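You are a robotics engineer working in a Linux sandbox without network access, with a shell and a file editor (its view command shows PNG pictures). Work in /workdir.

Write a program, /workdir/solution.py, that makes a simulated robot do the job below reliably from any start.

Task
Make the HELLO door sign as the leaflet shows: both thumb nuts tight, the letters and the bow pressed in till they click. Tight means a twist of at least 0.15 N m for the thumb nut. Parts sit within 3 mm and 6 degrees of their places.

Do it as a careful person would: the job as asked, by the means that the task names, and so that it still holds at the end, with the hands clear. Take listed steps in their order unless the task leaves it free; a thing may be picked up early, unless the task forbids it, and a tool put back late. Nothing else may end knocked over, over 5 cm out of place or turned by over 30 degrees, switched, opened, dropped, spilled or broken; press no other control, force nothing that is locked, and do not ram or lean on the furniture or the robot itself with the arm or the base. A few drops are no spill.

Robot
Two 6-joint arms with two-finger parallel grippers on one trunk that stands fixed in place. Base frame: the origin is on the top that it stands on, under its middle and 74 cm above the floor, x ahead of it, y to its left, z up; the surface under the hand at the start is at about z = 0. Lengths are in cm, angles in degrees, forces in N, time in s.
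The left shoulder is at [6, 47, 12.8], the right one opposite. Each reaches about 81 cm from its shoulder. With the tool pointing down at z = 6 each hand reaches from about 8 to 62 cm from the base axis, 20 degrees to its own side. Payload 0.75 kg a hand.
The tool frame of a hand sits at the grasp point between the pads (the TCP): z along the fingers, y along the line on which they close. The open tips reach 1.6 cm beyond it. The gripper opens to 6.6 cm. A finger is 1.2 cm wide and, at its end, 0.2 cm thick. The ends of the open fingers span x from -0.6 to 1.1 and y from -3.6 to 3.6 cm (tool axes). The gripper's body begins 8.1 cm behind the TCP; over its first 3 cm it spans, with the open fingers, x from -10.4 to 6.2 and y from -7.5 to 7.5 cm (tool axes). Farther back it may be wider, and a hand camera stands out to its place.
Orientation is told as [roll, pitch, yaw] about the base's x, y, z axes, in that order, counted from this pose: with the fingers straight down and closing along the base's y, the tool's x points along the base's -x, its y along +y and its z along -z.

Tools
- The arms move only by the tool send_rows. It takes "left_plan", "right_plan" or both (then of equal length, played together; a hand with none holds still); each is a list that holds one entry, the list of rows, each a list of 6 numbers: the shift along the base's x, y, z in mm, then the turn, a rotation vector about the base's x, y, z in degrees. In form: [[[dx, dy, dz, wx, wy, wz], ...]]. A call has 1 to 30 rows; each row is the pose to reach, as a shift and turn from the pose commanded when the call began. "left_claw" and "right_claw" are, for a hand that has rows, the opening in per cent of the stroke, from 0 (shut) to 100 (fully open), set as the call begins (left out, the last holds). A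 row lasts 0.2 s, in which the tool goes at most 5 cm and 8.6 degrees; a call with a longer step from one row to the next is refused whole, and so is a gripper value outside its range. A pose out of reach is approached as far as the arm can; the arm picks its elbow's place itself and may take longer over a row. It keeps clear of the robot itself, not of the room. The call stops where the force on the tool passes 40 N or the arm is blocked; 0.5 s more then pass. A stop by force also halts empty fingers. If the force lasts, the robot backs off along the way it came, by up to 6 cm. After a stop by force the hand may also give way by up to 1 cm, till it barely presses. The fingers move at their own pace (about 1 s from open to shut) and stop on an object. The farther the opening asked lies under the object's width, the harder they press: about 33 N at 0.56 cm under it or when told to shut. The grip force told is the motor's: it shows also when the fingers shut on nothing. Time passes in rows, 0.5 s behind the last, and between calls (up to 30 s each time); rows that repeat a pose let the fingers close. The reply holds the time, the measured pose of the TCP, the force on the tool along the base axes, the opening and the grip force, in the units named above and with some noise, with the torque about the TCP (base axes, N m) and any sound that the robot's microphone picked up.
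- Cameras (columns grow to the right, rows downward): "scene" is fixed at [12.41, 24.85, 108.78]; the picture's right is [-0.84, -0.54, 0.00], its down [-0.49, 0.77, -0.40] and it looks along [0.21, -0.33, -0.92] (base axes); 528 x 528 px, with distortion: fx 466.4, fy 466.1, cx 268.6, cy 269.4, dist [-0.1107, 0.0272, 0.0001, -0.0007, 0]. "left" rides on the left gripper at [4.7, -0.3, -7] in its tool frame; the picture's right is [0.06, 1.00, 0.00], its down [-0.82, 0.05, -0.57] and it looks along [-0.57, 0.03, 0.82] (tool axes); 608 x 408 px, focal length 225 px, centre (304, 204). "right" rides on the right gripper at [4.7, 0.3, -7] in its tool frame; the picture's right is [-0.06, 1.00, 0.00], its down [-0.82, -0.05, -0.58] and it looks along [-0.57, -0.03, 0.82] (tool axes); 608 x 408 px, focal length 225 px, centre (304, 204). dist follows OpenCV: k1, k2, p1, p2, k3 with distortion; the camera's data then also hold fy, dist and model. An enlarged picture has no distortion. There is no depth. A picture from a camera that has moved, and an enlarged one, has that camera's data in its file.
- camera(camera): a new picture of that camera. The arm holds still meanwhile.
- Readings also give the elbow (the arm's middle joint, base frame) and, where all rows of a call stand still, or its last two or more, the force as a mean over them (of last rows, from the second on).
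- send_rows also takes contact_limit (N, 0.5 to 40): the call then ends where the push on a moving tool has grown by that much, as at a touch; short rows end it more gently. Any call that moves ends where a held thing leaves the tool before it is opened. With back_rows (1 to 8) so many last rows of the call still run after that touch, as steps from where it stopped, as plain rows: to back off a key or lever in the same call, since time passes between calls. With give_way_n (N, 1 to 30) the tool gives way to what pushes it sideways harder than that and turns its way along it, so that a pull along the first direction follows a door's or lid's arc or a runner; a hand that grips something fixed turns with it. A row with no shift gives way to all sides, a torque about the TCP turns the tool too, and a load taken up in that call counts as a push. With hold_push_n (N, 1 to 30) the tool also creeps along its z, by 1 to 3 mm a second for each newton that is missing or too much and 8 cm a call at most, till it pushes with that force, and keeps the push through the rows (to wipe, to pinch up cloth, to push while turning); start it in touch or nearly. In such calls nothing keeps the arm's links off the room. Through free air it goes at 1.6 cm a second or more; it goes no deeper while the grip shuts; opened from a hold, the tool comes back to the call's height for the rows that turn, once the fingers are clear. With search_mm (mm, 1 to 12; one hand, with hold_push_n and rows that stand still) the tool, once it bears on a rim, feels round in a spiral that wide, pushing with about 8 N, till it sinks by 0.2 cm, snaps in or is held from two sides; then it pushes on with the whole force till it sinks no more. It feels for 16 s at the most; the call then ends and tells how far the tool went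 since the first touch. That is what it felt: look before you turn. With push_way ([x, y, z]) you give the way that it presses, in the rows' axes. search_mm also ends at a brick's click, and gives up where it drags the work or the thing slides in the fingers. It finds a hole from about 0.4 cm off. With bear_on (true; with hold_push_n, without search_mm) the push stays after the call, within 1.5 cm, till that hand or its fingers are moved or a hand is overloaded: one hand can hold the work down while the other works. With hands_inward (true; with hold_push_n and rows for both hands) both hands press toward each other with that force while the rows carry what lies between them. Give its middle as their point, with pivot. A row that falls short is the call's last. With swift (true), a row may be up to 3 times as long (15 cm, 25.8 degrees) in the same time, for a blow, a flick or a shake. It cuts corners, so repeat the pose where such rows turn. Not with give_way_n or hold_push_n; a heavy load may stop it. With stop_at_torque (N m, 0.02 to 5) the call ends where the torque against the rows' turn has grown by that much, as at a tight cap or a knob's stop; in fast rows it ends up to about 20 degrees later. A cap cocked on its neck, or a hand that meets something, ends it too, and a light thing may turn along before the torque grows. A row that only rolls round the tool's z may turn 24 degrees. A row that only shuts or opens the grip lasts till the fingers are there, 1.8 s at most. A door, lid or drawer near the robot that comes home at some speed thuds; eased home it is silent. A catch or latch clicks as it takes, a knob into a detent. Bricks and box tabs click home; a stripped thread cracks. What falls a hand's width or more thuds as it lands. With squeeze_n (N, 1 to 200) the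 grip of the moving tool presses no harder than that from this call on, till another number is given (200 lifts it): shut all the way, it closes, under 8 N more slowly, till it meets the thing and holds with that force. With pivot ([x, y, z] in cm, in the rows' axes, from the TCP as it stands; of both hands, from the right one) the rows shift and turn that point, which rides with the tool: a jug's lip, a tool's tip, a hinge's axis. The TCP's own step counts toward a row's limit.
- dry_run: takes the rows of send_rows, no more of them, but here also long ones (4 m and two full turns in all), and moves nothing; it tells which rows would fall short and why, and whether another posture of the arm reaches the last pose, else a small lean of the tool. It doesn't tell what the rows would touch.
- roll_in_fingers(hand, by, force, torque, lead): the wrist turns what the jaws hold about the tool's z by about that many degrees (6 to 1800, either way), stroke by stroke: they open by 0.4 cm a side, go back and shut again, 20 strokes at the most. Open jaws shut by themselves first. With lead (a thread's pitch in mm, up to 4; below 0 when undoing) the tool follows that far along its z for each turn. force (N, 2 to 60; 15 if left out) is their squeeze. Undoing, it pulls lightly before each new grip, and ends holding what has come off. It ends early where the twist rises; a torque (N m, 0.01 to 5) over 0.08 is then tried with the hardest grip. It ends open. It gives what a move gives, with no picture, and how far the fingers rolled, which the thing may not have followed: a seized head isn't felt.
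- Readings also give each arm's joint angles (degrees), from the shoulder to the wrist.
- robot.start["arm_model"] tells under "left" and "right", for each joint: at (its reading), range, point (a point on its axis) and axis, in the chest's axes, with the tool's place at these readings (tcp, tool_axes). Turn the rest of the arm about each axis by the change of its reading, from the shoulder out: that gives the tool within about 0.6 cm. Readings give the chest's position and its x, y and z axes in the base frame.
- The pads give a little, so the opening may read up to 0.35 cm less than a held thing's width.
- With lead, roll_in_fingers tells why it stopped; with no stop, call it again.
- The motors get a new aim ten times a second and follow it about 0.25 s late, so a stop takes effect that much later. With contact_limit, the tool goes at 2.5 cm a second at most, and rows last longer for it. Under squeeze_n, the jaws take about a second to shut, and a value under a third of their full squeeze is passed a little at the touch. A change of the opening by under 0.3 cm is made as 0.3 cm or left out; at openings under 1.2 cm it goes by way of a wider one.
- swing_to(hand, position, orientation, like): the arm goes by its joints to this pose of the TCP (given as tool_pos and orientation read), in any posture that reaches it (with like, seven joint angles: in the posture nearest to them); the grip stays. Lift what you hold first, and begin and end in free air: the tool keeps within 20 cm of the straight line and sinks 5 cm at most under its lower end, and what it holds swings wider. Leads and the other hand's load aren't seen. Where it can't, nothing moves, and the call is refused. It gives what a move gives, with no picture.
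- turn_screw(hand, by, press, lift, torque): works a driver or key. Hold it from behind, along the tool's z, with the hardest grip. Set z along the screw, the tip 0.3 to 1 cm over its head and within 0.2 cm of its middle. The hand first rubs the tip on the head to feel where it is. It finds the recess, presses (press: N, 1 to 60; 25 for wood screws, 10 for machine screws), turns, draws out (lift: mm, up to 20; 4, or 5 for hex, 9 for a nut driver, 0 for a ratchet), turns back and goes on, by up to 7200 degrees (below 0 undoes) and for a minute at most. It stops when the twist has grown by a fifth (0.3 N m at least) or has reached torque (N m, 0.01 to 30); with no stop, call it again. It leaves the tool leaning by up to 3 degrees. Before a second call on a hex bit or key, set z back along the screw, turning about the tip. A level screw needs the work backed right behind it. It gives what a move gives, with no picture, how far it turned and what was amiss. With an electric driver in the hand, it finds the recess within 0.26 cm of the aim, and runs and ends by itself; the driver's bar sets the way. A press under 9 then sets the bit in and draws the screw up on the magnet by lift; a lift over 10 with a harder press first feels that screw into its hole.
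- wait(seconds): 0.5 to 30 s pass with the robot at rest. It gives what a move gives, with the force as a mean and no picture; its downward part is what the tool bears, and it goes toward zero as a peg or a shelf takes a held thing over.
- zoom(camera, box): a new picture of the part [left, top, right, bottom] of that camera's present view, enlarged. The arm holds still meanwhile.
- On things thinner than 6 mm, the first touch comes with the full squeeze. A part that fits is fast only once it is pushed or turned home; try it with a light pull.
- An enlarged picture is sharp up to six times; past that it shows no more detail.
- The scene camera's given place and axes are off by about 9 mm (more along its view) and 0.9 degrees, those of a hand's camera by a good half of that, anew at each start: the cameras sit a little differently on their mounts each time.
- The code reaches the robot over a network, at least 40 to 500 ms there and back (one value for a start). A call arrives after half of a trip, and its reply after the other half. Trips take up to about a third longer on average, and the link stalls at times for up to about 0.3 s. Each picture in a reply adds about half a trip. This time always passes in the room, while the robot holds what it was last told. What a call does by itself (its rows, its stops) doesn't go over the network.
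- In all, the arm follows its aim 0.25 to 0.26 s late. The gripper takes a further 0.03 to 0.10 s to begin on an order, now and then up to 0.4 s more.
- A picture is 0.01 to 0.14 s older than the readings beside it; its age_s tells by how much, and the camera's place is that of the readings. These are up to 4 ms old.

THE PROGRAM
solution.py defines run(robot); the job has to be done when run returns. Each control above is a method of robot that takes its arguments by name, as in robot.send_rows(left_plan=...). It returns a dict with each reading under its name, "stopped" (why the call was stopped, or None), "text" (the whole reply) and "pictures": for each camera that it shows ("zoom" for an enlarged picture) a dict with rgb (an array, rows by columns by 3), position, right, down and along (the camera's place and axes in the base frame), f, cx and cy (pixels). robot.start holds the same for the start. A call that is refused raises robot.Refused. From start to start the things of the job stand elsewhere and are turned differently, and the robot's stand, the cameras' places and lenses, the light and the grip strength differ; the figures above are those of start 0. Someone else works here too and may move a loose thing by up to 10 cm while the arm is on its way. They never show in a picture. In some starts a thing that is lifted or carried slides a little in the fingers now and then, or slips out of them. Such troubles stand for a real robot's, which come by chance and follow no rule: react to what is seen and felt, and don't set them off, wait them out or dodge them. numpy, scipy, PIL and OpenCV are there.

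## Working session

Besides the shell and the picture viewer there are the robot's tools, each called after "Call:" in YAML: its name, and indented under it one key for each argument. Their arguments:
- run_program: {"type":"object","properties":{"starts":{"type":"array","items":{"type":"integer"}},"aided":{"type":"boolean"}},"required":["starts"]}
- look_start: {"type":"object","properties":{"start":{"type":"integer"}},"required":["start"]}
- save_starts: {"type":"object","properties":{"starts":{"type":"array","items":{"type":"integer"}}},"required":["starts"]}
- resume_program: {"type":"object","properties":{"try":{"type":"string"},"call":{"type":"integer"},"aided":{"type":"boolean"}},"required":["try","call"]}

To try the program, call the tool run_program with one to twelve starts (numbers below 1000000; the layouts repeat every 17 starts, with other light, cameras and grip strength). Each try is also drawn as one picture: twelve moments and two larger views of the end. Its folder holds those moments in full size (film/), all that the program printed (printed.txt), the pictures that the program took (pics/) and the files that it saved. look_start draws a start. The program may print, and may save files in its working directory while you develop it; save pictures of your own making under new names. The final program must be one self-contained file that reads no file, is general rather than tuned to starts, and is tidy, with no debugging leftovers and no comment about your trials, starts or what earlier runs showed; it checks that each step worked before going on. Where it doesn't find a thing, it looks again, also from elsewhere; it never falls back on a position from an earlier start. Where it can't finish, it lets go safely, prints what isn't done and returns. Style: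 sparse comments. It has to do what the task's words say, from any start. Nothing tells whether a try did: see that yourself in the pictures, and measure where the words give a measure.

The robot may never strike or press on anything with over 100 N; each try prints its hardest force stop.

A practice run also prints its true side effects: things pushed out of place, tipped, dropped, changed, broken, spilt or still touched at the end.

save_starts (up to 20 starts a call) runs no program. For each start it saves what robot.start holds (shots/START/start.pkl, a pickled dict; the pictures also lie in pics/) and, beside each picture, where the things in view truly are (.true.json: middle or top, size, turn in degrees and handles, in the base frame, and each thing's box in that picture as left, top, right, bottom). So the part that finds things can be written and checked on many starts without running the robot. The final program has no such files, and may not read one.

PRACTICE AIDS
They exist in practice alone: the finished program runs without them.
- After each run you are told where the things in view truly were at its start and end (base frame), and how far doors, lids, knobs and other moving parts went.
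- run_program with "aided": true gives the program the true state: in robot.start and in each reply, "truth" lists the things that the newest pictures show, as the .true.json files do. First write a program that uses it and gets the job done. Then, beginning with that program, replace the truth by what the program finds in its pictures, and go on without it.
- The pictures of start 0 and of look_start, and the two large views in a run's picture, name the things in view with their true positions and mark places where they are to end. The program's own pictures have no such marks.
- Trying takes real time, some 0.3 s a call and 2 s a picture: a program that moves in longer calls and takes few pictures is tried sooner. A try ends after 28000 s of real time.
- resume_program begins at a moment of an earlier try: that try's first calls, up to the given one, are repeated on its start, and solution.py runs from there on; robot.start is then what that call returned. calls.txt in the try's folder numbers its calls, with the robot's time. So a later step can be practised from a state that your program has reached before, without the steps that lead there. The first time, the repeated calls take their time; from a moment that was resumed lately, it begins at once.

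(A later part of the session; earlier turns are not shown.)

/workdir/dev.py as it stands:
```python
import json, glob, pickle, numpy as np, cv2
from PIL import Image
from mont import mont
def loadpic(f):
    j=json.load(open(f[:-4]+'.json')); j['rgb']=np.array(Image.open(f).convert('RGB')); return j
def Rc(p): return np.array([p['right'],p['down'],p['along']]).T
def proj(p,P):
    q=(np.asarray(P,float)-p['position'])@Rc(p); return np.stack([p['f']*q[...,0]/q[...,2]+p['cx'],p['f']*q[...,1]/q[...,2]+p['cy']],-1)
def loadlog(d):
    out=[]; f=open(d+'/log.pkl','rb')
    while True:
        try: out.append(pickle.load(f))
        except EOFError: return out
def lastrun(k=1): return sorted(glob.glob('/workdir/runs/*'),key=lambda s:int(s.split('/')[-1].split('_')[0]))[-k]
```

```bash
cd /workdir && cat src/e_grasp.py x15.py dbg.py devj.py x_resume.py
```

```text
# ---------------------------------------------------------------- choosing a grasp

PAD = np.array([0.36, 0, TIP - 0.5])
# width between the fingers, places along the part, height of the fingertips over its origin
HOLDS = {"plank": (5.8, [0], 0.3), "leaf": (2.55, [0], 0.65), "bow": (1.9, [0], 2.8), "nut": (2.6, [0], 0.45),
         "H": (4.4, [-1.27, 1.27], 0.85), "E": (4.4, [0, -1.2, 1.2], 0.85), "L": (4.4, [-1.27], 0.85), "O": (4.4, [0], 0.85)}
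# a letter may also be taken by its sides, this far up, though only to lay it down again
SIDEWAYS, LETTER_WIDTH = {"H": 0, "E": -1.75, "L": -1.68, "O": 0}, 3.6
# how high over its seat the part enters, how true it has to be there, its half length,
# and how far aside (from the camera, down the sign) and how high it is held to see the seat
ENTRY = {"plank": (STUD_TOP, 0.07, 13, (0, 0), 3.1), "nut": (STUD_TOP - PLANK_TOP, 0.04, 0, (3, 0), 2.4),
         "leaf": (PEG_TOP, 0.04, 0.7, (1, 4.2), 3.2), "bow": (PEG_TOP - BOW_SEAT, 0.03, 0.3, (1.5, 4), 3.6),
         **{name: (POCKET_DEPTH, 0.035, 2, (0, 0), 3.4) for name in LETTERS}}
# how high over its seat a part may stand once it is let go there
PROUD = {"plank": 0.25, "nut": 1.1, "leaf": 0.25, "bow": 1.3, **{name: 0.4 for name in LETTERS}}
FRAME = {name: np.r_[level_ring(box(w, h), 0), level_ring(box(w, h), top)] for name, w, h, top in
         [("nut", 3.2, 3.2, NUT_TOP), ("leaf", 7, 5, HUB_TOP), ("bow", 9.4, 6, BOW_TOP)] + [(n, 5, 6.6, LETTER_TOP) for n in LETTERS]}
# where the fingertips press: along the part, how far apart, how high
PRESS = {"H": (0, 0.5, LETTER_TOP), "E": (0, 3.3, LETTER_TOP), "L": (-0.7, 3.2, LETTER_TOP), "O": (0, 3.2, LETTER_TOP),
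         "bow": (0, 0.5, BOW_TOP)}
# where a part is laid between two grasps: how far along and up the round, in how many turns, and how it lies
STAGE = {"plank": (6, -6.6, 1, pose()), "leaf": (5, -8.4, 2, pose()), "nut": (9, -8.4, 12, pose()),
         "bow": (4, -9.7, 12, pose(Y * 2) @ turn(X * 23 * DEG)), **{name: (5, -9.5, 8, pose()) for name in LETTERS}}
NUT_ROCKING = pose(X) @ turn(Y * 22 * DEG) @ pose(-X)  # let go so, on the rim of its base, a nut still falls upright
BODY = np.array([(x, y, z) for x in (-10.4, -2, 6.2) for y in (-7.5, 0, 7.5) for z in (-8.1, -14)])


def open_for(name):
    return min(HOLDS[name][0] + 1.1, STROKE)


def sideways(name, held):
    return name in SIDEWAYS and abs(held[1, 0]) > 0.7


def fills(name, held, opening):
    """Whether the shut fingers stand as far apart as they do on this part."""
    width = LETTER_WIDTH if sideways(name, held) else HOLDS[name][0]
    return -(0.9 if name == "bow" else 0.5) < opening - width < 0.3


def suits(name, held):
    """Whether a part held so can be put into its seat."""
    if name in GLYPHS:
        return not sideways(name, held) and apply(inv(held), finger_points(HOLDS[name][0]))[:, 2].min() > 0.36
    return name != "nut" or lean(held) < 7 * DEG


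def squash(name, opening):
    """The bow is soft, and narrows as a whole between the fingers."""
    return np.diag([1, min((opening + 0.05) / HOLDS[name][0], 1) if name == "bow" else 1, 1, 1])


def spins(count):
    return [turn(Z * 2 * np.pi * k / count) for k in range(count)]


def twins(name):
    """The turns that leave the part looking the same."""
    return spins({"nut": 12, "H": 2, "O": 2, "leaf": 2}.get(name, 1))


def grasps(name):
    """Poses of the tool in the part's frame, each with what it costs, the cheapest first."""
    _, places, height = HOLDS[name]
    pad = PAD * (0.15 if name == "nut" else 1, 1, 1)
    rolls = {"plank": [0], "nut": [0], "bow": [0, -12, 12, -24, 24]}.get(name, [0, -12, 12])
    tilts = range(-60, 61, 12) if name == "nut" else range(-36, 37, 12)
    spots = [(pose(X * x), 0.2 * abs(x)) for x in places]
    if name in SIDEWAYS:
        spots.append((flat(0, SIDEWAYS[name], 0, np.pi / 2), 1))
    found = [(raised(spot, height + 0.5 + higher) @ spin @ pose(R=DOWN) @ turn(Y * tilt * DEG) @ turn(X * roll * DEG) @ pose(-pad),
              cost + 4 * higher + (tilt / 9) ** 2 + abs(roll) / 4)
             for spot, cost in spots for higher in (0, 0.5 if name == "nut" else 0.3) for spin in spins(12 if name == "nut" else 2)
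             for tilt in tilts for roll in rolls]
    return sorted(found, key=lambda grasp: grasp[1])


def squared(name, held):
    """How the part sits once the fingers have shut on it."""
    across = unit(held[1, :3] * (X if sideways(name, held) else Y + X * (name == "nut")))
    held = pose(PAD, align(held[:3, :3] @ across, Y)) @ pose(-PAD) @ held
    return pose(-Y * held[1, 3]) @ held


def finger_points(opening):
    return np.array([(x, side * (opening / 2 + out), z) for side in (-1, 1)
                     for x, out, z in ((-0.15, 0, TIP), (0.9, 0, TIP), (-0.15, 0.2, TIP), (0.9, 0.2, TIP),
                                       (-0.6, 0.8, 0.3), (1.1, 0.8, 0.3), (-1, 1.3, -0.7), (1.3, 1.3, -0.7))])


def outside(shape, T, points):
    """How far the points lie outside the box round a shape, along each of its axes."""
    P = apply(inv(T), points)
    return np.maximum(shape.a.min(0) - P, P - shape.a.max(0))


def crowding(things, points, room):
    """The cost of the points having less than this room from the boxes round these (shape, pose) pairs."""
    return sum(12 * max(room - outside(shape, T, points).max(1).min(), 0) for shape, T in things)
def run(robot):
    j, more = restore(robot)
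    j.loose = []
    a = j.right
    j.look_round("nut")
    for p in j.known(["nut"]):
        p, pic = j.inspect(a, p, pose(R=DOWN))
        log("axis", p.T[:3, 2])
        T = p.T @ pose(Z * 1.1)
        for U in (T, T @ turn(X * np.pi) @ turn(Z * np.pi)):
            if lean(U) > 1 and j.travel(a, tool_down(U[:3, 3] - 7 * U[:3, 2] + 8 * Z, np.arctan2(U[1, 2], U[0, 2]))):
                shows_bore(a.picture(p.middle + 1.5 * (FRAME["nut"] - Z * 1.1)), U)
    goals = [Goal(j.round @ pose((STUD_X, STUD_Y, PLANK_TOP)) @ S, "nut") for S in twins("nut")]
    j.loose = [p for p in j.loose if p.name != "nut" or lean(p.T) > 1]
    j.fetch(a, "nut", goals)
    log("FETCHED", G6(np.eye(4), a.held), j.in_hand(a, a.picture(apply(a.carried, FRAME["nut"]))))
    j.leave()


import pickle as _pickle
np.set_printoptions(precision=2, suppress=True, linewidth=200)
_D = dict(n=0, t=0.0, k=0, truth={})
_logf, _tracef = open("log.txt", "w"), open("trace.pkl", "wb")


def log(*a):
    print(f"[{_D['n']} {_D['t']:.0f}s]", *[round(x, 2) if isinstance(x, float) else x for x in a], file=_logf, flush=True)


def trace(*a):
    _pickle.dump((_D["n"],) + a, _tracef); _tracef.flush()


def show(sights, T, name=""):
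    pic = sights[0].pic
    im = pic.rgb.astype(np.uint8).copy()
    im[sights[0].mask > 0, 2] = 110
    for s in sights:
        if not s.measure(T, 3, 5):
            continue
        miss, w, J = s.residuals(T, 1.2)
        for p, m, ww in zip(pic.project(apply(T, s.P)), miss, w):
            c = (0, 255, 0) if ww > 0 and abs(m) < 1 else (0, 200, 255) if ww > 0 and abs(m) < 2 else (255, 0, 0)
            cv2.circle(im, tuple((p * 8).astype(int)), 8, c, -1, cv2.LINE_AA, 3)
    _D["k"] += 1
    cv2.imwrite(f"o{_D['n']:04d}_{_D['k']:03d}{name}.jpg", im[..., ::-1])


def keep(pic, tag, **more):
    _D["k"] += 1
    d = {k: v for k, v in pic.__dict__.items() if k != "smooth" and not k.startswith("_")}
    d["rgb"] = pic.rgb.astype(np.uint8)
    _pickle.dump((d, more), open(f"k{_D['n']:04d}_{_D['k']:03d}_{tag}.pkl", "wb"))


class Logged:
    def __init__(s, r):
        s._r = r; s.start = r.start; s.Refused = r.Refused
        s._f = open("log.pkl", "wb"); s._put("start", {}, r.start)

    def _put(s, name, kw, r):
        r = dict(r)
        r["pictures"] = {c: {k: v for k, v in p.items() if k != "rgb"} for c, p in r.get("pictures", {}).items()}
        _D["t"] = r.get("time", _D["t"])
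        if "truth" in r:
            _D["truth"] = r["truth"]
        _pickle.dump((name, kw, r), s._f); s._f.flush()

    def __getattr__(s, name):
        def f(**kw):
            _D["n"] += 1
            r = getattr(s._r, name)(**kw); s._put(name, kw, r)
            extra = [l for l in r.get("text", "").split("\n") if l and not l.startswith(("time", "left_", "right_", "chest", "right joints allow", "left joints allow", "stops so far"))]
            if extra and name not in ("camera", "zoom"):
                log("  <" + name + ">", " | ".join(extra)[:300])
            return r
        return f


def _freeze(x):
    if isinstance(x, (Job, Arm, Part, Picture)):
        return {"__c": type(x).__name__, **{k: _freeze(v) for k, v in x.__dict__.items() if k not in ("robot", "rgb", "smooth", "hidden")}}
    if isinstance(x, list):
        return [_freeze(v) for v in x]
    if isinstance(x, dict):
        return {k: _freeze(v) for k, v in x.items()}
    return x


def _thaw(x, robot):
    if isinstance(x, dict) and "__c" in x:
        o = object.__new__(globals()[x["__c"]])
        o.__dict__.update({k: _thaw(v, robot) for k, v in x.items() if k != "__c"})
        if x["__c"] in ("Job", "Arm"):
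            o.robot = robot
        return o
    if isinstance(x, list):
        return [_thaw(v, robot) for v in x]
    if isinstance(x, dict):
        return {k: _thaw(v, robot) for k, v in x.items()}
    return x


def checkpoint(job, tag, **more):
    log("checkpoint", tag)
    _pickle.dump((_D["n"], _freeze(job), more), open(f"cp_{tag}.pkl", "wb"))


def restore(robot):
    import base64
    n, job, more = _pickle.loads(base64.b64decode(_CP))
    _D["n"] = n
    return _thaw(job, robot), more


def truth(robot, camera="scene"):
    r = robot.camera(camera=camera)
    log("truth", [(t["name"][:10], t["centre"], t["yaw"], t["tilt"]) for t in r.get("truth", []) if "board" not in t["name"]])


def G6(A, B):
    return gap(A, B) / ([1] * 3 + [DEG] * 3)
from devv import *
def log(*a): pass
def show(*a): pass
def keep(*a,**k): pass
def trace(*a): pass
def checkpoint(*a,**k): pass
def G6(A,B): return gap(A,B)/([1]*3+[DEG]*3)
for _f in sorted(glob.glob('/workdir/src/[f-z]*.py')): exec(compile(open(_f).read(),_f,'exec'))
_s=open('/workdir/dbg.py').read(); exec(_s[_s.index('def _thaw'):_s.index('def checkpoint')])
def cp(f):
    n,job,more=pickle.load(open(f,'rb')); return _thaw(job,None),more
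def run(robot):
    job, more = restore(robot)
    job.failed = getattr(job, "failed", [])
    try:
        for name, seat, finish in job.steps()[len(job.placed):len(job.placed) + STEPS]:
            job.install(name, seat, finish)
        print("done")
    except (Trouble, robot.Refused) as trouble:
        print(f"Stopped: {trouble}.")
    job.leave()
STEPS = 1
```

```bash
cd /workdir && ls runs/032_start2/*bore* runs/03[12]*/k*bore* 2>/dev/null; cat devv.py | head -40; cat ed.py; grep -n "bore\|stance\|rolled" runs/032_start2/log.txt
```

```text
runs/032_start2/k0094_006_bore.pkl
runs/032_start2/k0094_006_bore.pkl
runs/032_start2/k0097_009_bore.pkl
runs/032_start2/k0097_009_bore.pkl
runs/032_start2/k0103_015_bore.pkl
runs/032_start2/k0103_015_bore.pkl
runs/032_start2/k0107_018_bore.pkl
runs/032_start2/k0107_018_bore.pkl
runs/032_start2/k0111_021_bore.pkl
runs/032_start2/k0111_021_bore.pkl
runs/032_start2/k0117_027_bore.pkl
runs/032_start2/k0117_027_bore.pkl
runs/032_start2/o0094_005bore.jpg
runs/032_start2/o0097_008bore.jpg
runs/032_start2/o0103_014bore.jpg
runs/032_start2/o0107_017bore.jpg
runs/032_start2/o0111_020bore.jpg
runs/032_start2/o0117_026bore.jpg
import sys,os
from dev import *
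for _f in sorted(glob.glob('/workdir/src/[a-e]*.py')): exec(compile(open(_f).read(),_f,'exec'))
from scipy.optimize import least_squares
np.set_printoptions(precision=3,suppress=True,linewidth=200)
def P_(f): return Picture(loadpic(f))
def darkmask(pic,th=45):
    m=(pic.smooth.max(2)<th).astype(np.uint8)
    m=cv2.morphologyEx(m,cv2.MORPH_OPEN,np.ones((7,7),np.uint8))
    pic.hidden=cv2.dilate(m,np.ones((13,13),np.uint8)); return pic
def overlay(items,scale=1,img=None):
    pic=items[0][0].pic
    im=cv2.resize(pic.rgb.astype(np.uint8),None,fx=scale,fy=scale,interpolation=cv2.INTER_CUBIC)
    im[cv2.resize(items[0][0].mask,None,fx=scale,fy=scale,interpolation=cv2.INTER_NEAREST)>0,2]=110
    for s,T in items:
        if not s.measure(T,3,5): continue
        miss,w,J=s.residuals(T,1.2); uv=pic.project(apply(T,s.P))
        for p,m,ww in zip(uv,miss,w):
            c=(0,255,0) if ww>0 and abs(m)<1 else (255,255,0) if ww>0 and abs(m)<2 else (255,0,0)
            cv2.circle(im,tuple((((p+.5)*scale-.5)*8).astype(int)),8,c,-1,cv2.LINE_AA,3)
    return im
def bundle(g,views,rounds=(6,4,3,3),gsd=0.3,verbose=True):
    """views: dict(make=g->[Sight], T, sd?, prior?); joint refinement of geometry g and poses"""
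    g=np.array(g,float); g0=g.copy(); gsd=np.ones(len(g))*gsd
    for reach in rounds:
        H=np.diag(1/gsd**2); b=H@(g0-g)
        for v in views:
            S=v['make'](g); pert=[v['make'](g+np.eye(len(g))[k]*1e-3) for k in range(len(g))]
            sd=np.array(v.get('sd',[2,2,2,.3,.3,.3])); prior=v.get('prior',v['T'])
            f=fit(S,v['T'],sd,(reach,reach),prior); v['T']=f.T; v['fit']=f; v['S']=S
            A=np.diag(1/sd**2); B=np.zeros((6,len(g))); C=np.zeros((len(g),len(g))); ra=A@gap(f.T,prior); rc=np.zeros(len(g))
            for si,s in enumerate(S):
                if not s.measure(f.T,reach,4): continue
                sc=max(1.2,reach*.4); miss,w,J=s.residuals(f.T,sc); w=w*s.shape.weight/sc**2
                def segs(q):
                    sh=q.shape; a,b=(sh.a,sh.b) if sh.lines is None else (np.r_[sh.a,sh.lines[:,0]],np.r_[sh.b,sh.lines[:,1]])
                    return apply(q.offset,a),apply(q.offset,b)
                a,bb=segs(s); d=bb-a
                tt=np.clip(((s.P[:,None]-a)*d).sum(2)/((d*d).sum(1)+1e-12),0,1); e=np.linalg.norm(a+tt[...,None]*d-s.P[:,None],axis=2).argmin(1); tt=tt[np.arange(len(e)),e][:,None]
                G=np.zeros((len(e),len(g)))
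def sub(f,a,b,n=1):
    f='/workdir/src/'+f if '/' not in f else f
    s=open(f).read(); assert s.count(a)>=1,(f,a)
    if n==1: assert s.count(a)==1,(f,a,s.count(a))
    open(f,'w').write(s.replace(a,b))
3:[91 151s] stance 0.53 [ 0.56 -0.27 -1.93 -9.34 -4.14 -1.89]
4:[91 151s] rolled 0.67 [ 32.49 -44.09   2.91] [-1.    0.02 -0.02]
5:[94 156s] bore 0.72 47 [ 0.26 -0.04 -0.02  0.12 -0.21  0.  ]
7:[97 159s] bore 0.67 46 [ 0.2  -0.05 -0.   -0.   -0.3   0.  ]
9:[100 161s] stance 0.48 [ 0.46  0.21 -1.12  9.9  -5.93  5.83]
10:[100 161s] rolled 0.68 [ 35.88 -35.35   2.86] [-1.   -0.04 -0.01]
11:[103 166s] bore 0.63 49 [ 0.21 -0.05 -0.   -0.02 -0.28 -0.  ]
13:[107 174s] bore 0.27 45 [ 0.57 -0.01 -0.03  0.    0.03 -0.  ]
14:[111 183s] bore 0.67 47 [ 0.26 -0.05 -0.02  0.13 -0.22 -0.  ]
16:[114 185s] stance 0.56 [   2.42   -0.13    0.71 -118.08   -0.4   131.67]
17:[114 185s] rolled 0.69 [ 35.89 -35.34   2.93] [-1.   -0.04 -0.03]
18:[117 190s] bore 0.68 48 [ 0.21 -0.06  0.   -0.03 -0.23  0.  ]
25:[137 229s] stance 0.77 [ 0.03 -0.04  0.02 -1.2  -0.97 -1.46]
```

```bash
cd /workdir && cat src/d_arm.py
```

```text
# ---------------------------------------------------------------- the arms

JOINTS = [0, 1, 3, 4, 5, 6]
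STIFFNESS = np.array([90.0, 90, 140, 35, 55, 10])  # N m per rad
STRAY = np.array([0.04, 0.12, 0.12, 0.04, 0.1, 0.05]) * DEG
SHOULDER = np.eye(6)[1]
DOWN = np.diag([-1.0, 1, -1])
STROKE, TIP, WRIST = 6.6, 1.6, 20.0
KNUCKLES = np.array([(0, y, -4) for y in (-4, 0, 4)])


def tool_down(at, yaw):
    return pose(at, rot(Z * yaw) @ DOWN)


def raised(T, by):
    return pose(Z * by) @ T


class Trouble(Exception):
    """The job can't go on."""


class Slip(Exception):
    """The part isn't where it should be, and has to be found again."""


class Arm:
    """One arm with its camera. Poses given and taken are true ones; joint angles are as read."""

    def __init__(self, robot, side):
        self.robot, self.side = robot, side
        model, chest = robot.start["arm_model"][side], np.array(robot.start["chest position"])
        # the last joint is counted clockwise, as a nut is tightened
        self.senses = np.r_[np.ones(5), np.sign(np.dot(model["axis"][-1], model["tool_axes"][2]))]
        self.zero = np.array(model["at"])[JOINTS] * DEG * self.senses
        self.limits = np.sort(np.array(model["range"])[JOINTS] * DEG * self.senses[:, None])
        self.points = np.array(model["point"])[JOINTS] + chest
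        self.axes = np.array([unit(model["axis"][j]) for j in JOINTS]) * self.senses[:, None]
        self.home = pose(np.array(model["tcp"]) + chest, Rotation.from_matrix(np.array(model["tool_axes"]).T).as_matrix())
        self.offsets, self.shift = np.zeros(6), np.zeros(3)
        self.sightings = []
        self.note(robot.start)
        # the joints' friction bands, the weights (N) of hand and elbow that make them sag, and what sag is left
        self.habits = np.r_[np.array([0.11, 1.1, 0.4, 0.07, 0.17, 0.14]) * DEG, 3, 2.6, np.zeros(6)]
        self.doubt = np.diag(np.r_[[0.15] * 3, [0.35 * DEG] * 3, 0.2 * self.habits[:6], 1, 2, STRAY] ** 2)
        self.aim = self.q - self.sag(self.q)
        self.camera = Picture(robot.start["pictures"][side])
        self.nominal_mount = inv(self.chain(self.q)[0]) @ self.camera.given
        self.mount = self.nominal_mount
        self.load, self.held, self.snapped = None, np.eye(4), False

    def chain(self, q):
        R, t, axes, points = np.eye(3), np.zeros(3), np.empty((6, 3)), np.empty((6, 3))
        for j in range(6):
            axes[j], points[j] = R @ self.axes[j], R @ self.points[j] + t
            R = R @ rot(self.axes[j] * (q[j] - self.zero[j]))
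            t = points[j] - R @ self.points[j]
        T = pose(t, R) @ self.home
        return T, np.r_[np.cross(axes, T[:3, 3] - points).T, axes.T]

    def invert(self, T, q):
        for _ in range(25):
            now, J = self.chain(q)
            miss = np.r_[T[:3, 3] - now[:3, 3], cv2.Rodrigues(T[:3, :3] @ now[:3, :3].T)[0].ravel()]
            if np.abs(miss).max() < 1e-4:
                return q
            change = np.linalg.solve(J.T @ J + 1e-5 * np.eye(6), J.T @ miss)
            q = q + change / max(1, np.abs(change).max() / 0.5)
        return None

    def place(self, q):
        return pose(self.shift) @ self.chain(q + self.offsets)[0]

    @property
    def shoulder(self):
        return self.points[1] + self.shift

    @property
    def tool(self):
        return self.place(self.q)

    @property
    def carried(self):
        return self.tool @ self.held

    def unload(self):
        self.load, self.held = None, np.eye(4)

    def solve(self, T, near=None):
        """Joint angles for a pose, or None where it is out of comfortable reach."""
        out = apply(T, -Z * WRIST) - self.shoulder
        if norm(out) > 59.0:
            return None
        T, seed = pose(-self.shift) @ T, near
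        if near is None:
            seed = np.array([np.arctan2(out[1], out[0]), 0.2, 1.3, 0, 1.5, 0])
            seed[5] = rotvec(inv(self.chain(seed)[0]) @ T)[2]
        q = self.invert(T, seed)
        if q is None:
            return None
        q = q - self.offsets
        if near is None:
            q[5] = (q[5] + np.pi) % (2 * np.pi) - np.pi
        margin = (4 if near is None else 1) * DEG
        return q if np.all((q > self.limits[:, 0] + margin) & (q < self.limits[:, 1] - margin)) else None

    def from_foot(self, q):
        """How far the hand is from the middle of the arm's own foot."""
        return np.linalg.norm(apply(self.chain(q)[0], KNUCKLES) - np.r_[self.points[1, :2], 4], axis=1).min()

    def note(self, reply):
        get = lambda name: reply[f"{self.side}_{name}"]
        read_pose = pose(get("tool_pos"), Rotation.from_euler("xyz", get("orientation"), degrees=True).as_matrix() @ DOWN)
        angles = np.array(get("joint angles"))[JOINTS] * DEG * self.senses
        q = self.invert(read_pose, angles)
        self.q = angles if q is None else q
        self.opening = get("opening")
        self.force = np.array(reply.get(f"{self.side}_mean force", get("ft_force")))
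        self.torque = np.array(get("wrist_torque"))

    def give(self, q):
        """How far the joints give to a newton of weight at the hand and at the elbow."""
        T, J = self.chain(q)
        lever = J[2] + np.cross(J[3:].T, -T[:3, 2] * 14)[:, 2]
        return -np.c_[lever, np.eye(6)[1] * (lever[1] - lever[2])] / (100 * STIFFNESS[:, None])

    def sag(self, q):
        return self.give(q) @ self.habits[6:8] + self.habits[8:]

    def call(self, name, **args):
        reply = getattr(self.robot, name)(**args)
        if name == "send_rows":
            self.note(reply)
        for sound in re.findall(r"\b(snap|click|pop)\b", " ".join(re.findall(r"heard:.*", reply["text"]))):
            self.snapped = sound != "pop"
        return reply

    def play(self, aims, opening=None, **extra):
        """Sends joint aims as rows. Tells whether all of them ran."""
        poses = [self.chain(self.aim)[0]]
        for aim in aims:
            A, B = poses[-1], self.chain(aim)[0]
            move, spin = B[:3, 3] - A[:3, 3], rotvec(B[:3, :3] @ A[:3, :3].T)
            n = int(max(norm(move) / 4.8, norm(spin) / ((25 if extra.get("swift") else 8.3) * DEG))) + 1
            poses += [pose(A[:3, 3] + move * k / n, rot(spin * k / n) @ A[:3, :3]) for k in range(1, n + 1)]
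        if opening is not None:
            extra[self.side + "_claw"] = float(np.clip(opening / STROKE * 100, 0, 100))
        while len(poses) > 1:
            A = poses[0]
            rows = [np.r_[(B[:3, 3] - A[:3, 3]) * 10, rotvec(B[:3, :3] @ A[:3, :3].T) / DEG] for B in poses[1:31]]
            far = [k for k, row in enumerate(rows) if norm(row[3:]) > 165]
            rows = rows[:far[0]] if far else rows
            reply = self.call("send_rows", **{self.side + "_plan": [np.round(rows, 3).tolist()]}, **extra)
            poses = poses[len(rows):]
            if reply["stopped"] or any("out of reach" in key for key in reply):
                log("stopped", self.side, reply["stopped"], [key for key in reply if "out of reach" in key])  #dbg
                self.lose_aim("now the measured" in reply["text"] and "stop_at_torque" not in extra)
                if self.load and "left the tool" in reply["text"]:
                    raise Slip
                return False
        self.aim = np.array(aims[-1])
        if self.load and not fills(self.load, self.held, self.opening):
            raise Slip
        return True

    def follow(self, path, opening=None, free=True, **extra):
        """Goes along joint angles. Each aim leads its joint by the friction's lag, and lets go of it at the end."""
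        begin, aims, way = self.q, [], np.zeros(6)
        kept = np.exp(-norm(path[-1] - begin) / 0.3)
        self.habits[8:] *= kept
        self.doubt[14:] *= kept
        self.doubt[:, 14:] *= kept
        self.doubt[14:, 14:] += np.diag(STRAY ** 2 * (1.03 - kept ** 2))
        for before, q in zip([begin] + path, path):
            way = np.where(np.abs(q - before) > 0.02 * DEG, np.sign(q - before), way)
            aims.append(q - self.sag(q) + way * self.habits[:6])
        done = self.play(aims + aims[-1:] * 2 + [path[-1] - self.sag(path[-1])], opening, **extra)
        if done and free:
            trace("follow", self.side, begin, path[-1], self.q, way, self.habits.copy(), gap(self.place(path[-1]), self.tool))  #dbg
            self.learn(way, self.q - path[-1])
        return done

    def learn(self, way, beyond):
        """Shares the joints' misses out among the aim, as we reckon it, the friction and the sag."""
        T, J = self.chain(self.aim)
        M = np.linalg.inv(J)
        M[:, 3:] = M[:, 3:] @ T[:3, :3]
        moved = way != 0
        H = np.c_[M, -np.diag(way), self.give(self.q), np.eye(6)][moved]
        noise = M @ np.diag(np.r_[[0.06] * 3, [0.1 * DEG] * 3] ** 2) @ M.T + np.eye(6) * (0.1 * DEG) ** 2
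        gain = self.doubt @ H.T @ np.linalg.inv(H @ self.doubt @ H.T + noise[moved][:, moved])
        change = gain @ beyond[moved]
        self.doubt -= gain @ H @ self.doubt
        self.aim = self.aim + M @ change[:6]
        self.habits += change[6:]
        self.habits[:6] = np.maximum(self.habits[:6], 0)
        trace("learn", self.side, change[:6])  #dbg

    def lose_aim(self, reset):
        """A stop leaves the aim near the arm, or resets it to the arm's very place."""
        self.aim = self.q - (0 if reset else self.sag(self.q))
        self.doubt[:6, :6] += np.diag(np.r_[[0.3] * 3, [0.3 * DEG] * 3] ** 2)

    def extent(self, T):
        """How far ahead and how low the load, or else the fingertips, reach with the hand at this pose."""
        points = apply(T @ self.held, SHAPES[self.load].a) if self.load else apply(T, [Z * TIP])
        return np.array([points[:, 0].max(), points[:, 2].min()])

    def swing(self, T, opening=None, pace=1.0):
        """Moves through free air, turning the way that the joints allow; the load neither dips nor swings out ahead."""
        goal, A = self.solve(T), self.tool
        if goal is None:
            return False
        samples = [self.place(self.q + (goal - self.q) * s) for s in np.linspace(0, 1, 9)]
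        moves = np.array([gap(A, B) for A, B in zip(samples, samples[1:])])
        n = int(8 * max(np.linalg.norm(moves[:, :3], axis=1).max() / 4, np.linalg.norm(moves[:, 3:], axis=1).max() / 0.13) / pace) + 2
        path, ends = [], np.array([self.extent(A), self.extent(T)])
        for s in np.minimum(np.arange(1, n + 1) / (n - 0.7), 1):
            q = self.q + (goal - self.q) * s
            U = pose(A[:3, 3] * (1 - s) + T[:3, 3] * s, self.place(q)[:3, :3])
            straight = self.solve(pose(X * min(ends[:, 0].max() - self.extent(U)[0], 0)) @ U, q)
            q = q if straight is None else straight
            for _ in range(3):
                dip = ends[:, 1] @ (1 - s, s) - self.extent(self.place(q))[1]
                q = q + SHOULDER * max(dip, 0) / self.chain(q)[1][2, 1]
            path.append(q)
        return self.follow(path, opening)

    def line(self, T, opening=None, pace=1.0, **extra):
        A, q, path = self.tool, self.q, []
        move = gap(A, T)
        n = int(max(norm(move[:3]) / 2.5, norm(move[3:]) / 0.11) / pace) + 1
        for k in range(1, n + 1):
            q = self.solve(A @ step(move * k / n), q)
            if q is None:
                return False
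            path.append(q)
        return self.follow(path, opening, **extra)

    def settle(self, T, within=0.08, tries=4):
        for _ in range(tries):
            miss = gap(self.tool, T)
            if max(norm(miss[:2]), abs(miss[2]) / 2, 6 * norm(miss[3:])) < within:
                return True
            self.line(T)
        return norm(gap(self.tool, T)[:3]) < 3 * within

    def sunk(self, q, z):
        """The joints once the shoulder alone has brought the load, or the empty hand, to this height."""
        for _ in range(2):
            q = q + SHOULDER * (z - (self.place(q) @ self.held)[2, 3]) / self.chain(q)[1][2, 1]
        return q

    def line_up(self, goal, within, half, tries=12):
        """Hovers so that the shoulder alone, which strays least, would lower the held part onto the goal.

        Tells whether it got there.
        """
        held = self.held
        for left in range(tries, -1, -1):
            q = self.sunk(self.q, goal[2, 3])
            miss = gap(self.place(q) @ held, goal)
            height = self.carried[2, 3] - goal[2, 3]
            level = 0.2 < height < 0.85 and norm(miss[3:5]) < 0.7 * DEG
            off = np.abs(miss[:2]).max() + half * abs(miss[5])
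            if not left or level and off < within * (1.8 - 0.8 * left / tries):
                return off < 6 * within
            if level:
                effect = np.array([gap(self.place(q) @ held, self.place(q + 1e-3 * e) @ held) / 1e-3 for e in np.eye(6)]).T
                effect = effect[[0, 1, 5]][:, [0, 4, 5]] * [[1], [1], [half + 0.5]]
                change = np.linalg.solve(effect, miss[[0, 1, 5]] * (1, 1, half + 0.5))
                worth = np.abs(change) * np.linalg.norm(effect, axis=0) > 0.4 * within
                self.follow([self.q + np.eye(6)[:, [0, 4, 5]] @ (change * worth)])
            else:
                q = self.solve(goal @ inv(held), self.q)
                if q is None:
                    return False
                q = self.sunk(q, goal[2, 3] + 0.55)
                self.follow([(self.q + q) / 2, q])

    def lower(self, z):
        q = self.sunk(self.q, z)
        return self.follow([self.q + (q - self.q) * s for s in (0.4, 0.7, 1)], free=False)

    def strain(self, force):
        """How far the aims have to lie beyond the joints for the hand to push with this force."""
        return self.chain(self.q)[1][:3].T @ force / 100 / (2 * STIFFNESS)

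    def press(self, force):
        """Pushes straight down with about so many newtons, each joint bearing its share, and lets up again."""
        rest, strain = self.q - self.sag(self.q), self.strain(-Z * force)
        done = self.play([rest + strain * s for s in (0.3, 0.5, 0.7, 0.85, 1, 1, 1)])
        log("pressed", force, self.force, self.tool[:3, 3])  #dbg
        if done:
            self.play([self.q - self.sag(self.q) + strain * s for s in (0.6, 0.3, 0)])

    def feel(self):
        """Lets the robot feel round for the hole under what the hand holds."""
        reply = self.call("send_rows", **{self.side + "_plan": [[[0.0] * 6] * 3]}, hold_push_n=8, search_mm=3, push_way=[0, 0, -1])
        self.lose_aim(False)
        if "now the measured" not in reply["text"]:
            self.aim = self.aim + self.strain(-self.force)
            self.doubt[:6, :6] *= 4
            self.play([self.q - self.sag(self.q)] * 2)
        log("felt", self.force)  #dbg

    def roll(self, to, pace, opening=None, **extra):
        """Turns the last joint alone, by so much a row."""
        n = int(abs(to - self.aim[5]) / pace) + 1
        aims = [np.r_[self.aim[:5], angle] for angle in np.linspace(self.aim[5], to, n + 1)[1:]]
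        return self.play(aims, opening, swift=bool(pace > 8.3 * DEG), **extra)

    def twist(self):
        """The torque (N m) with which the hand turns what it holds clockwise."""
        return float(-self.torque @ self.tool[:3, 2])

    def grip(self, opening, rows=2, **extra):
        self.play([self.aim] * rows, opening, **extra)

    def picture(self, points=None):
        """A picture, enlarged round these points, whose pose is the camera's true one; the fingers are masked."""
        if points is None:
            pic = Picture(self.call("camera", camera=self.side)["pictures"][self.side])
        else:
            self.camera.pose = self.tool @ self.mount
            pic = Picture(self.call("zoom", camera=self.side, box=self.camera.box_round(points))["pictures"]["zoom"])
        q = self.invert(pic.given @ inv(self.nominal_mount), self.q)
        self.q = pic.q = self.q if q is None else q
        pic.opening = self.opening
        return self.locate_camera(pic)

    def locate_camera(self, pic):
        pic.tool = self.place(pic.q)
        pic.pose = pic.tool @ self.mount
        mask = finger_shape(pic.opening, True).draw(np.zeros_like(pic.hidden), pic, pic.tool)
        grow = 2 * int(pic.f / 80) + 3
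        pic.hidden = cv2.dilate(mask, np.ones((grow, grow), np.uint8))
        return pic

    def calibrate_mount(self, pics):
        """Finds where the camera sits on the hand from the fingers' outline."""
        sights = []
        for original in pics:
            pic = copy.copy(original)
            pic.rgb = np.maximum(pic.rgb, 0.36 * np.percentile(pic.rgb, 80))
            pic.smooth, pic.pose = cv2.GaussianBlur(pic.rgb, (0, 0), 0.7), self.nominal_mount
            pic.hidden = np.ones_like(pic.hidden)
            half = int(pic.opening * 16 + 90)
            pic.hidden[:330, pic.size[0] // 2 - half:pic.size[0] // 2 + half] = 0
            sights.append(Sight(pic, finger_shape(pic.opening)))
        sd = [0.6, 0.6, 0.9, 0.008, 0.008, 0.008]
        best = max((fit(sights, slide(sights[:1], pose(self.nominal_mount[:3, 2] * depth), 1.5)[0], sd,
                        (10, 6, 3, 3), np.eye(4)) for depth in (-2.2, -1.1, 0, 1.1, 2.2)), key=lambda f: f.share)
        if best.share > 0.6:
            self.mount = inv(best.T) @ self.nominal_mount
        return best.share

    def calibrate_joints(self, pic, seen, known):
        """Refines the joints' zero errors from a thing seen at one pose and known to be at another."""
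        self.sightings.append((pic.q, known @ inv(seen) @ pic.tool))
        noise = np.r_[[0.07] * 3, [0.25 * DEG] * 3]
        spread = np.r_[np.array([1.2, 0.5, 0.5, 3, 3, 3]) * DEG, 2, 2, 0.3]
        for _ in range(3):
            rows, misses = [np.diag(1 / spread)], [-np.r_[self.offsets, self.shift] / spread]
            for q, T in self.sightings:
                now, J = self.chain(q + self.offsets)
                rows.append(np.c_[J, np.eye(6, 3)] / noise[:, None])
                misses.append(np.r_[T[:3, 3] - now[:3, 3] - self.shift, rotvec(T[:3, :3] @ now[:3, :3].T)] / noise)
            change = np.linalg.lstsq(np.concatenate(rows), np.concatenate(misses), rcond=None)[0]
            self.offsets, self.shift = self.offsets + change[:6], self.shift + change[6:]
```

```bash
cd /workdir && sed -n 40,100p devv.py | grep -n "def kept" -A8; python3 mont.py m.png 3 0.8 runs/032_start2/o0*bore.jpg; cat src/b_vision.py
```

```text
33:def kept(f):
34-    d,more=pickle.load(open(f,'rb')); p=Picture.__new__(Picture); p.__dict__.update(d); p.rgb=p.rgb.astype(np.float32); p.smooth=cv2.GaussianBlur(p.rgb,(0,0),.7); p.more=more; return p
35-def traces(d):
36-    out=[]; f=open(d+'/trace.pkl','rb')
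37-    while True:
38-        try: out.append(pickle.load(f))
39-        except EOFError: return out


# ---------------------------------------------------------------- pictures and outline fitting

class Picture:
    def __init__(self, data):
        self.rgb = np.asarray(data["rgb"], np.float32)
        self.size = np.array(self.rgb.shape[1::-1])
        self.f = float(data["f"])
        self.centre = np.array([data["cx"], data["cy"]], float) - 0.5
        self.lens = np.array([[self.f, 0, self.centre[0]], [0, self.f, self.centre[1]], [0, 0, 1]])
        self.dist = np.array(data.get("dist", np.zeros(5)), float)
        if self.dist.any():
            self.rgb = cv2.undistort(self.rgb, self.lens, self.dist)
        axes = np.array([data["right"], data["down"], data["along"]], float).T
        self.given = pose(data["position"], Rotation.from_matrix(axes).as_matrix())
        self.pose = self.given
        self.smooth = cv2.GaussianBlur(self.rgb, (0, 0), 0.7)
        self.hidden = np.zeros(self.rgb.shape[:2], np.uint8)

    def pixel(self, Q):
        return self.f * Q[..., :2] / np.maximum(Q[..., 2:], 0.3) + self.centre

    def project(self, P):
        return self.pixel(apply(inv(self.pose), P))

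    def ray(self, uv):
        return unit(self.pose[:3, :3] @ np.r_[(np.asarray(uv) - self.centre) / self.f, 1])

    def on_level(self, uv, z):
        d, p = self.ray(uv), self.pose[:3, 3]
        return p + d * (z - p[2]) / d[2]

    def box_round(self, P):
        """The zoom box that holds these points, in the camera's raw picture."""
        Q = apply(inv(self.pose), P)
        uv = cv2.projectPoints(Q, np.zeros(3), np.zeros(3), self.lens, self.dist)[0][:, 0]
        half = self.size / 2 * np.clip((np.ptp(uv, axis=0) / self.size).max(), 1 / 6, 1)
        middle = np.clip((uv.min(0) + uv.max(0)) / 2, half, self.size - half)
        return [int(v) for v in np.r_[middle - half, middle + half]]

    def plan(self, at, half, cell):
        """What a camera in the same place would see of this square when looking straight down."""
        view = copy.copy(self)
        view.size = (2 * np.ones(2) * half / cell).astype(int)
        view.pose, view.f = pose(self.pose[:3, 3], np.diag([1.0, -1, -1])), (self.pose[2, 3] - at[2]) / cell
        view.centre = np.zeros(2)
        view.centre = view.size / 2 - view.project(at)
        ij = np.dstack(np.meshgrid(*map(np.arange, view.size)))
        uv = self.project(apply(view.pose, np.dstack([(ij - view.centre) / view.f, np.ones(ij.shape[:2])])))
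        blur = 0.4 * cell * self.f / norm(self.pose[:3, 3] - at)
        view.rgb = view.smooth = read(cv2.GaussianBlur(self.rgb, (0, 0), max(blur, 0.7)), uv)
        view.hidden = (~self.sees(uv, self.hidden, 1)).astype(np.uint8)
        return view

    def sees(self, uv, mask, margin=4):
        ok = np.all((uv > margin) & (uv < self.size - 1 - margin), axis=-1)
        ij = np.clip(uv, 0, self.size - 1).round().astype(int)
        return ok & (mask[ij[..., 1], ij[..., 0]] == 0)


def read(image, uv):
    uv = uv.astype(np.float32)
    return cv2.remap(image, uv[..., 0], uv[..., 1], cv2.INTER_LINEAR, borderMode=cv2.BORDER_REPLICATE)


class Shape:
    """Flat faces (each a list of rings) whose outline shows as a step in the tint given (None: in any)."""

    def __init__(self, faces, tint, sheets=(), lines=None, weight=1.0):
        self.tint, self.weight = tint and np.array(tint, np.float32), weight
        self.faces = [[np.asarray(r, float) for r in f] for f in list(faces) + list(sheets)]
        self.two_sided = np.arange(len(self.faces)) >= len(faces)
        self.lines = None if lines is None else np.asarray(lines, float)
        rings = [r for f in self.faces for r in f]
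        self.a = np.concatenate(rings)
        self.b = np.concatenate([np.roll(r, -1, 0) for r in rings])
        self.owner = np.concatenate([[i] * sum(map(len, f)) for i, f in enumerate(self.faces)])
        self.normal = np.array([np.cross(f[0], np.roll(f[0], -1, 0)).sum(0) for f in self.faces])
        self.anchor = np.array([f[0].mean(0) for f in self.faces])
        middles = np.round((self.a + self.b) * 500)
        self.edge_id = np.unique(middles, axis=0, return_inverse=True)[1].ravel()
        self.middle = (self.a.min(0) + self.a.max(0)) / 2

    def facing(self, T):
        eye = inv(T)[:3, 3]
        return self.two_sided | (((eye - self.anchor) * self.normal).sum(1) > 0)

    def draw(self, mask, pic, T):
        T = inv(pic.pose) @ T
        for face, front in zip(self.faces, self.facing(T)):
            if front:
                rings = [np.clip(pic.pixel(apply(T, r)), -8000, 8000) for r in face]
                cv2.fillPoly(mask, [(r * 8).astype(np.int32) for r in rings], 1, shift=3)
        return mask

    @staticmethod
    def spread(pic, T, a, b, spacing):
        """Points along the segments: in the shape's frame, in the picture, and the normals there."""
        n = np.ceil(np.linalg.norm(b - a, axis=1) / 1.5).astype(int)
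        i = np.repeat(np.arange(len(a)), n)
        d = (b - a)[i] / n[i, None]
        a = a[i] + d * (np.arange(len(i)) - np.repeat(np.cumsum(n) - n, n))[:, None]
        qa, qb = apply(T, a), apply(T, a + d)
        ua, ub = pic.pixel(qa), pic.pixel(qb)
        length = np.linalg.norm(ub - ua, axis=1)
        near = np.all((np.maximum(ua, ub) > 0) & (np.minimum(ua, ub) < pic.size), axis=1)
        use = near & (np.minimum(qa[:, 2], qb[:, 2]) > 1)
        n = np.where(use, np.floor(length / spacing + np.arange(len(a)) * 0.618 % 1), 0).astype(int)
        i = np.repeat(np.arange(len(a)), n)
        s = (np.arange(len(i)) - np.repeat(np.cumsum(n) - n, n) + 0.5) / n[i]
        P = a[i] + d[i] * s[:, None]
        along = (ub - ua)[i] / length[i, None]
        return P, pic.pixel(apply(T, P)), along[:, ::-1] * (1, -1)

    def outline(self, pic, T, mask, spacing):
        front = self.facing(T)[self.owner]
        first = np.flatnonzero(front)[np.unique(self.edge_id[front], return_index=True)[1]]
        P, uv, n = self.spread(pic, T, self.a[first], self.b[first], spacing)
        keep = pic.sees(uv, mask)
        P, uv, n = P[keep], uv[keep], n[keep]
        if not len(P):
            return P, uv, n
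        a = pic.pixel(apply(T, self.a[front])).astype(np.float32)
        b = pic.pixel(apply(T, self.b[front])).astype(np.float32)
        starts = np.flatnonzero(np.diff(self.owner[front], prepend=-1))
        probe = np.r_[uv + 0.05 * n, uv - 0.05 * n].astype(np.float32)
        px, py = probe[:, :1], probe[:, 1:]
        rise = b[:, 1] - a[:, 1]
        slope = (b[:, 0] - a[:, 0]) / np.where(rise == 0, 1, rise)
        crossed = ((a[:, 1] > py) != (b[:, 1] > py)) & (px < a[:, 0] + (py - a[:, 1]) * slope)
        plus, minus = np.logical_xor.reduceat(crossed, starts, axis=1).any(1).reshape(2, -1)
        keep = plus != minus
        return P[keep], uv[keep], (n * np.where(plus, -1, 1)[:, None])[keep]


def profiles(pic, uv, n, reach):
    t = np.arange(-reach - 4, reach + 5.0)
    line = uv[:, None] + t[None, :, None] * n[:, None]
    side = (n[:, ::-1] * (1, -1))[:, None] * 1.5
    colour = (read(pic.smooth, line) + read(pic.smooth, line + side) + read(pic.smooth, line - side)) / 3
    return t, line, colour


def peaks(response, sharp, t, least):
    """The three best peaks of each row: where they lie, and how much each counts."""
    inner = response[:, 1:-1]
    top = np.where((inner > response[:, :-2]) & (inner >= response[:, 2:]), inner, 0)
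    k = np.argsort(-top, axis=1)[:, :3]
    rows = np.arange(len(top))[:, None]
    strength = top[rows, k]
    k = k + 1
    lo, mid, hi = (sharp[rows, k + d] for d in (-1, 0, 1))
    fine = np.clip((hi - lo) / (2 * np.maximum(2 * mid - lo - hi, 0.3 * np.abs(hi - lo) + 1e-6)), -1, 1)
    return t[k] + fine, np.where(strength > least, strength / (strength + 3 * least), 0)


def find_steps(pic, mask, uv, n, reach, tint):
    t, line, colour = profiles(pic, uv, n, reach)
    level = np.log(colour + 10)
    drop = (level[:, :-4] + level[:, 1:-3] - level[:, 3:-1] - level[:, 4:]) / 2
    response = np.linalg.norm(drop, axis=2) / 3 if tint is None else drop @ tint
    sharp = np.linalg.norm(colour[:, 1:-3] - colour[:, 3:-1], axis=2)
    seen = pic.sees(line, mask, 0)
    return peaks(response * (seen[:, :-4] & seen[:, 4:]), sharp, t[2:-2], 0.04)


def find_lines(pic, mask, uv, n, reach):
    t, line, colour = profiles(pic, uv, n, reach + 2)
    level = np.log(colour.mean(2) + 10)
    core = (level[:, 3:-5] + 2 * level[:, 4:-4] + level[:, 5:-3]) / 4
    response = np.minimum(level[:, :-8], level[:, 8:]) - core
    seen = pic.sees(line, mask, 0)
    return peaks(response * (seen[:, :-8] & seen[:, 8:]), -core, t[4:-4], 0.015)


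class Sight:
    """One shape in one picture; `covers` lists (shape, pose) pairs that may hide it."""

    def __init__(self, pic, shape, covers=(), offset=None):
        self.pic, self.shape = pic, shape
        self.offset = np.eye(4) if offset is None else offset
        self.mask = pic.hidden
        if covers:
            mask = np.zeros_like(pic.hidden)
            for other, T in covers:
                other.draw(mask, pic, T)
            self.mask = pic.hidden | cv2.dilate(mask, np.ones((7, 7), np.uint8))

    def measure(self, T, reach, spacing):
        pic, shape = self.pic, self.shape
        T = inv(pic.pose) @ T @ self.offset
        parts = []
        P, uv, n = shape.outline(pic, T, self.mask, spacing)
        if len(P):
            parts.append((P, uv, n) + find_steps(pic, self.mask, uv, n, reach, shape.tint))
        if shape.lines is not None:
            P, uv, n = shape.spread(pic, T, shape.lines[:, 0], shape.lines[:, 1], spacing)
            keep = pic.sees(uv, self.mask)
            P, uv, n = P[keep], uv[keep], n[keep]
            if len(P):
                found, strength = find_lines(pic, self.mask, uv, n, reach)
                glare = (strength[:, 0] == 0) & (read(pic.smooth, uv[None])[0].min(1) > 247)
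                parts.append([x[~glare] for x in (P, uv, n, found, strength)])
        if not parts:
            return 0
        P, uv, self.n, self.found, self.strength = (np.concatenate(x) for x in zip(*parts))
        self.P = apply(self.offset, P)
        self.found = self.found + (uv * self.n).sum(1)[:, None]
        return len(P)

    def residuals(self, T, scale):
        """Misses in pixels, their weights, and their change with a step of the pose."""
        T = inv(self.pic.pose) @ T
        Q = apply(T, self.P)
        miss = self.found - (self.pic.pixel(Q) * self.n).sum(1)[:, None]
        weight = self.strength / (1 + (miss / scale) ** 2) ** 2
        rows, best = np.arange(len(Q)), weight.argmax(1)
        g = np.c_[self.n, -(self.n * Q[:, :2]).sum(1) / Q[:, 2]] * (self.pic.f / Q[:, 2:])
        g = g @ T[:3, :3]
        return miss[rows, best], weight[rows, best], np.c_[g, np.cross(self.P, g)]


class Fit:
    """A pose, the share of the outline found there, and the uncertainty (cm, rad; own axes)."""

    def __init__(self, T, share=0.0, count=0, info=None):
        self.T, self.share, self.count = T, share, count
        self.sd = np.full(6, 9.0) if info is None else np.sqrt(np.diag(np.linalg.inv(info)))


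def fit(sights, T, sd, reaches=(12, 6, 3, 3), prior=None, spacing=5):
    """Moves pose T until the outlines lie on the edges seen; sd tells how far the prior may be off."""
    prior = T if prior is None else prior
    firm = np.diag(1 / np.asarray(sd, float) ** 2)
    for reach in reaches:
        seen = [s for s in sights if s.measure(T, reach, spacing * (1.6 if reach > 4 else 1))]
        if not seen:
            return Fit(T)
        for scale in np.maximum(reach * np.array([0.8, 0.6, 0.45, 0.35]), 1.2):
            info, pull = firm.copy(), firm @ gap(T, prior)
            misses = []
            for s in seen:
                miss, weight, J = s.residuals(T, scale)
                misses.append(np.where(weight > 0, np.abs(miss), 99))
                weight = weight * s.shape.weight / scale ** 2
                info += J.T @ (J * weight[:, None])
                pull += J.T @ (weight * miss)
            T = T @ step(np.linalg.solve(info, pull))
    misses = np.concatenate(misses)
    return Fit(T, float(np.mean(1 / (1 + (misses / 1.8) ** 4))), len(misses), info)


def slide(sights, T, span, turns=(0,), keep=1):
    """The poses near T, shifted across the view by up to span and turned about z, that suit the picture best."""
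    pic = sights[0].pic
    centre = sights[0].shape.middle
    depth = apply(inv(pic.pose) @ T, centre)[2]
    reach = span * pic.f / depth
    shrink = max(1.0, reach / 22)
    small = cv2.resize(pic.rgb, None, fx=1 / shrink, fy=1 / shrink, interpolation=cv2.INTER_AREA)
    small = np.log(cv2.GaussianBlur(small, (0, 0), 1.0) + 10)
    cover = cv2.resize(sights[0].mask.astype(np.float32), small.shape[1::-1], interpolation=cv2.INTER_AREA)
    clear = cv2.dilate(cover, np.ones((5, 5), np.uint8)) < 0.1
    slopes = []
    for s in sights:
        level = small @ s.shape.tint
        g = np.dstack([cv2.Sobel(level, cv2.CV_32F, 1, 0), cv2.Sobel(level, cv2.CV_32F, 0, 1)]) * clear[..., None]
        slopes.append(np.pad(g / (np.linalg.norm(g, axis=2, keepdims=True) + 0.25), ((1, 1), (1, 1), (0, 0))))
    axis = np.arange(-round(reach / shrink), round(reach / shrink) + 1)
    shifts = np.stack(np.meshgrid(axis, axis), -1).reshape(-1, 2)
    found = []
    for angle in turns:
        U = T @ pose(centre) @ turn(Z * angle) @ pose(-centre)
        score, count = np.zeros(len(shifts)), 1
        for s, g in zip(sights, slopes):
            _, uv, n = s.shape.outline(pic, inv(pic.pose) @ U @ s.offset, np.zeros_like(s.mask), max(6, 2 * shrink))
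            if len(uv):
                seen = read(g, (uv[None] + 0.5) / shrink + 0.5 + shifts[:, None])
                score += (np.maximum(-(seen * n).sum(2), 0) ** 2).sum(1)
                count += len(uv)
        best = score.argmax()
        move = pic.pose[:3, :3] @ np.r_[shifts[best] * shrink * depth / pic.f, 0]
        found.append((score[best] / count, pose(move) @ U))
    return [U for _, U in sorted(found, key=lambda f: -f[0])[:keep]]
```

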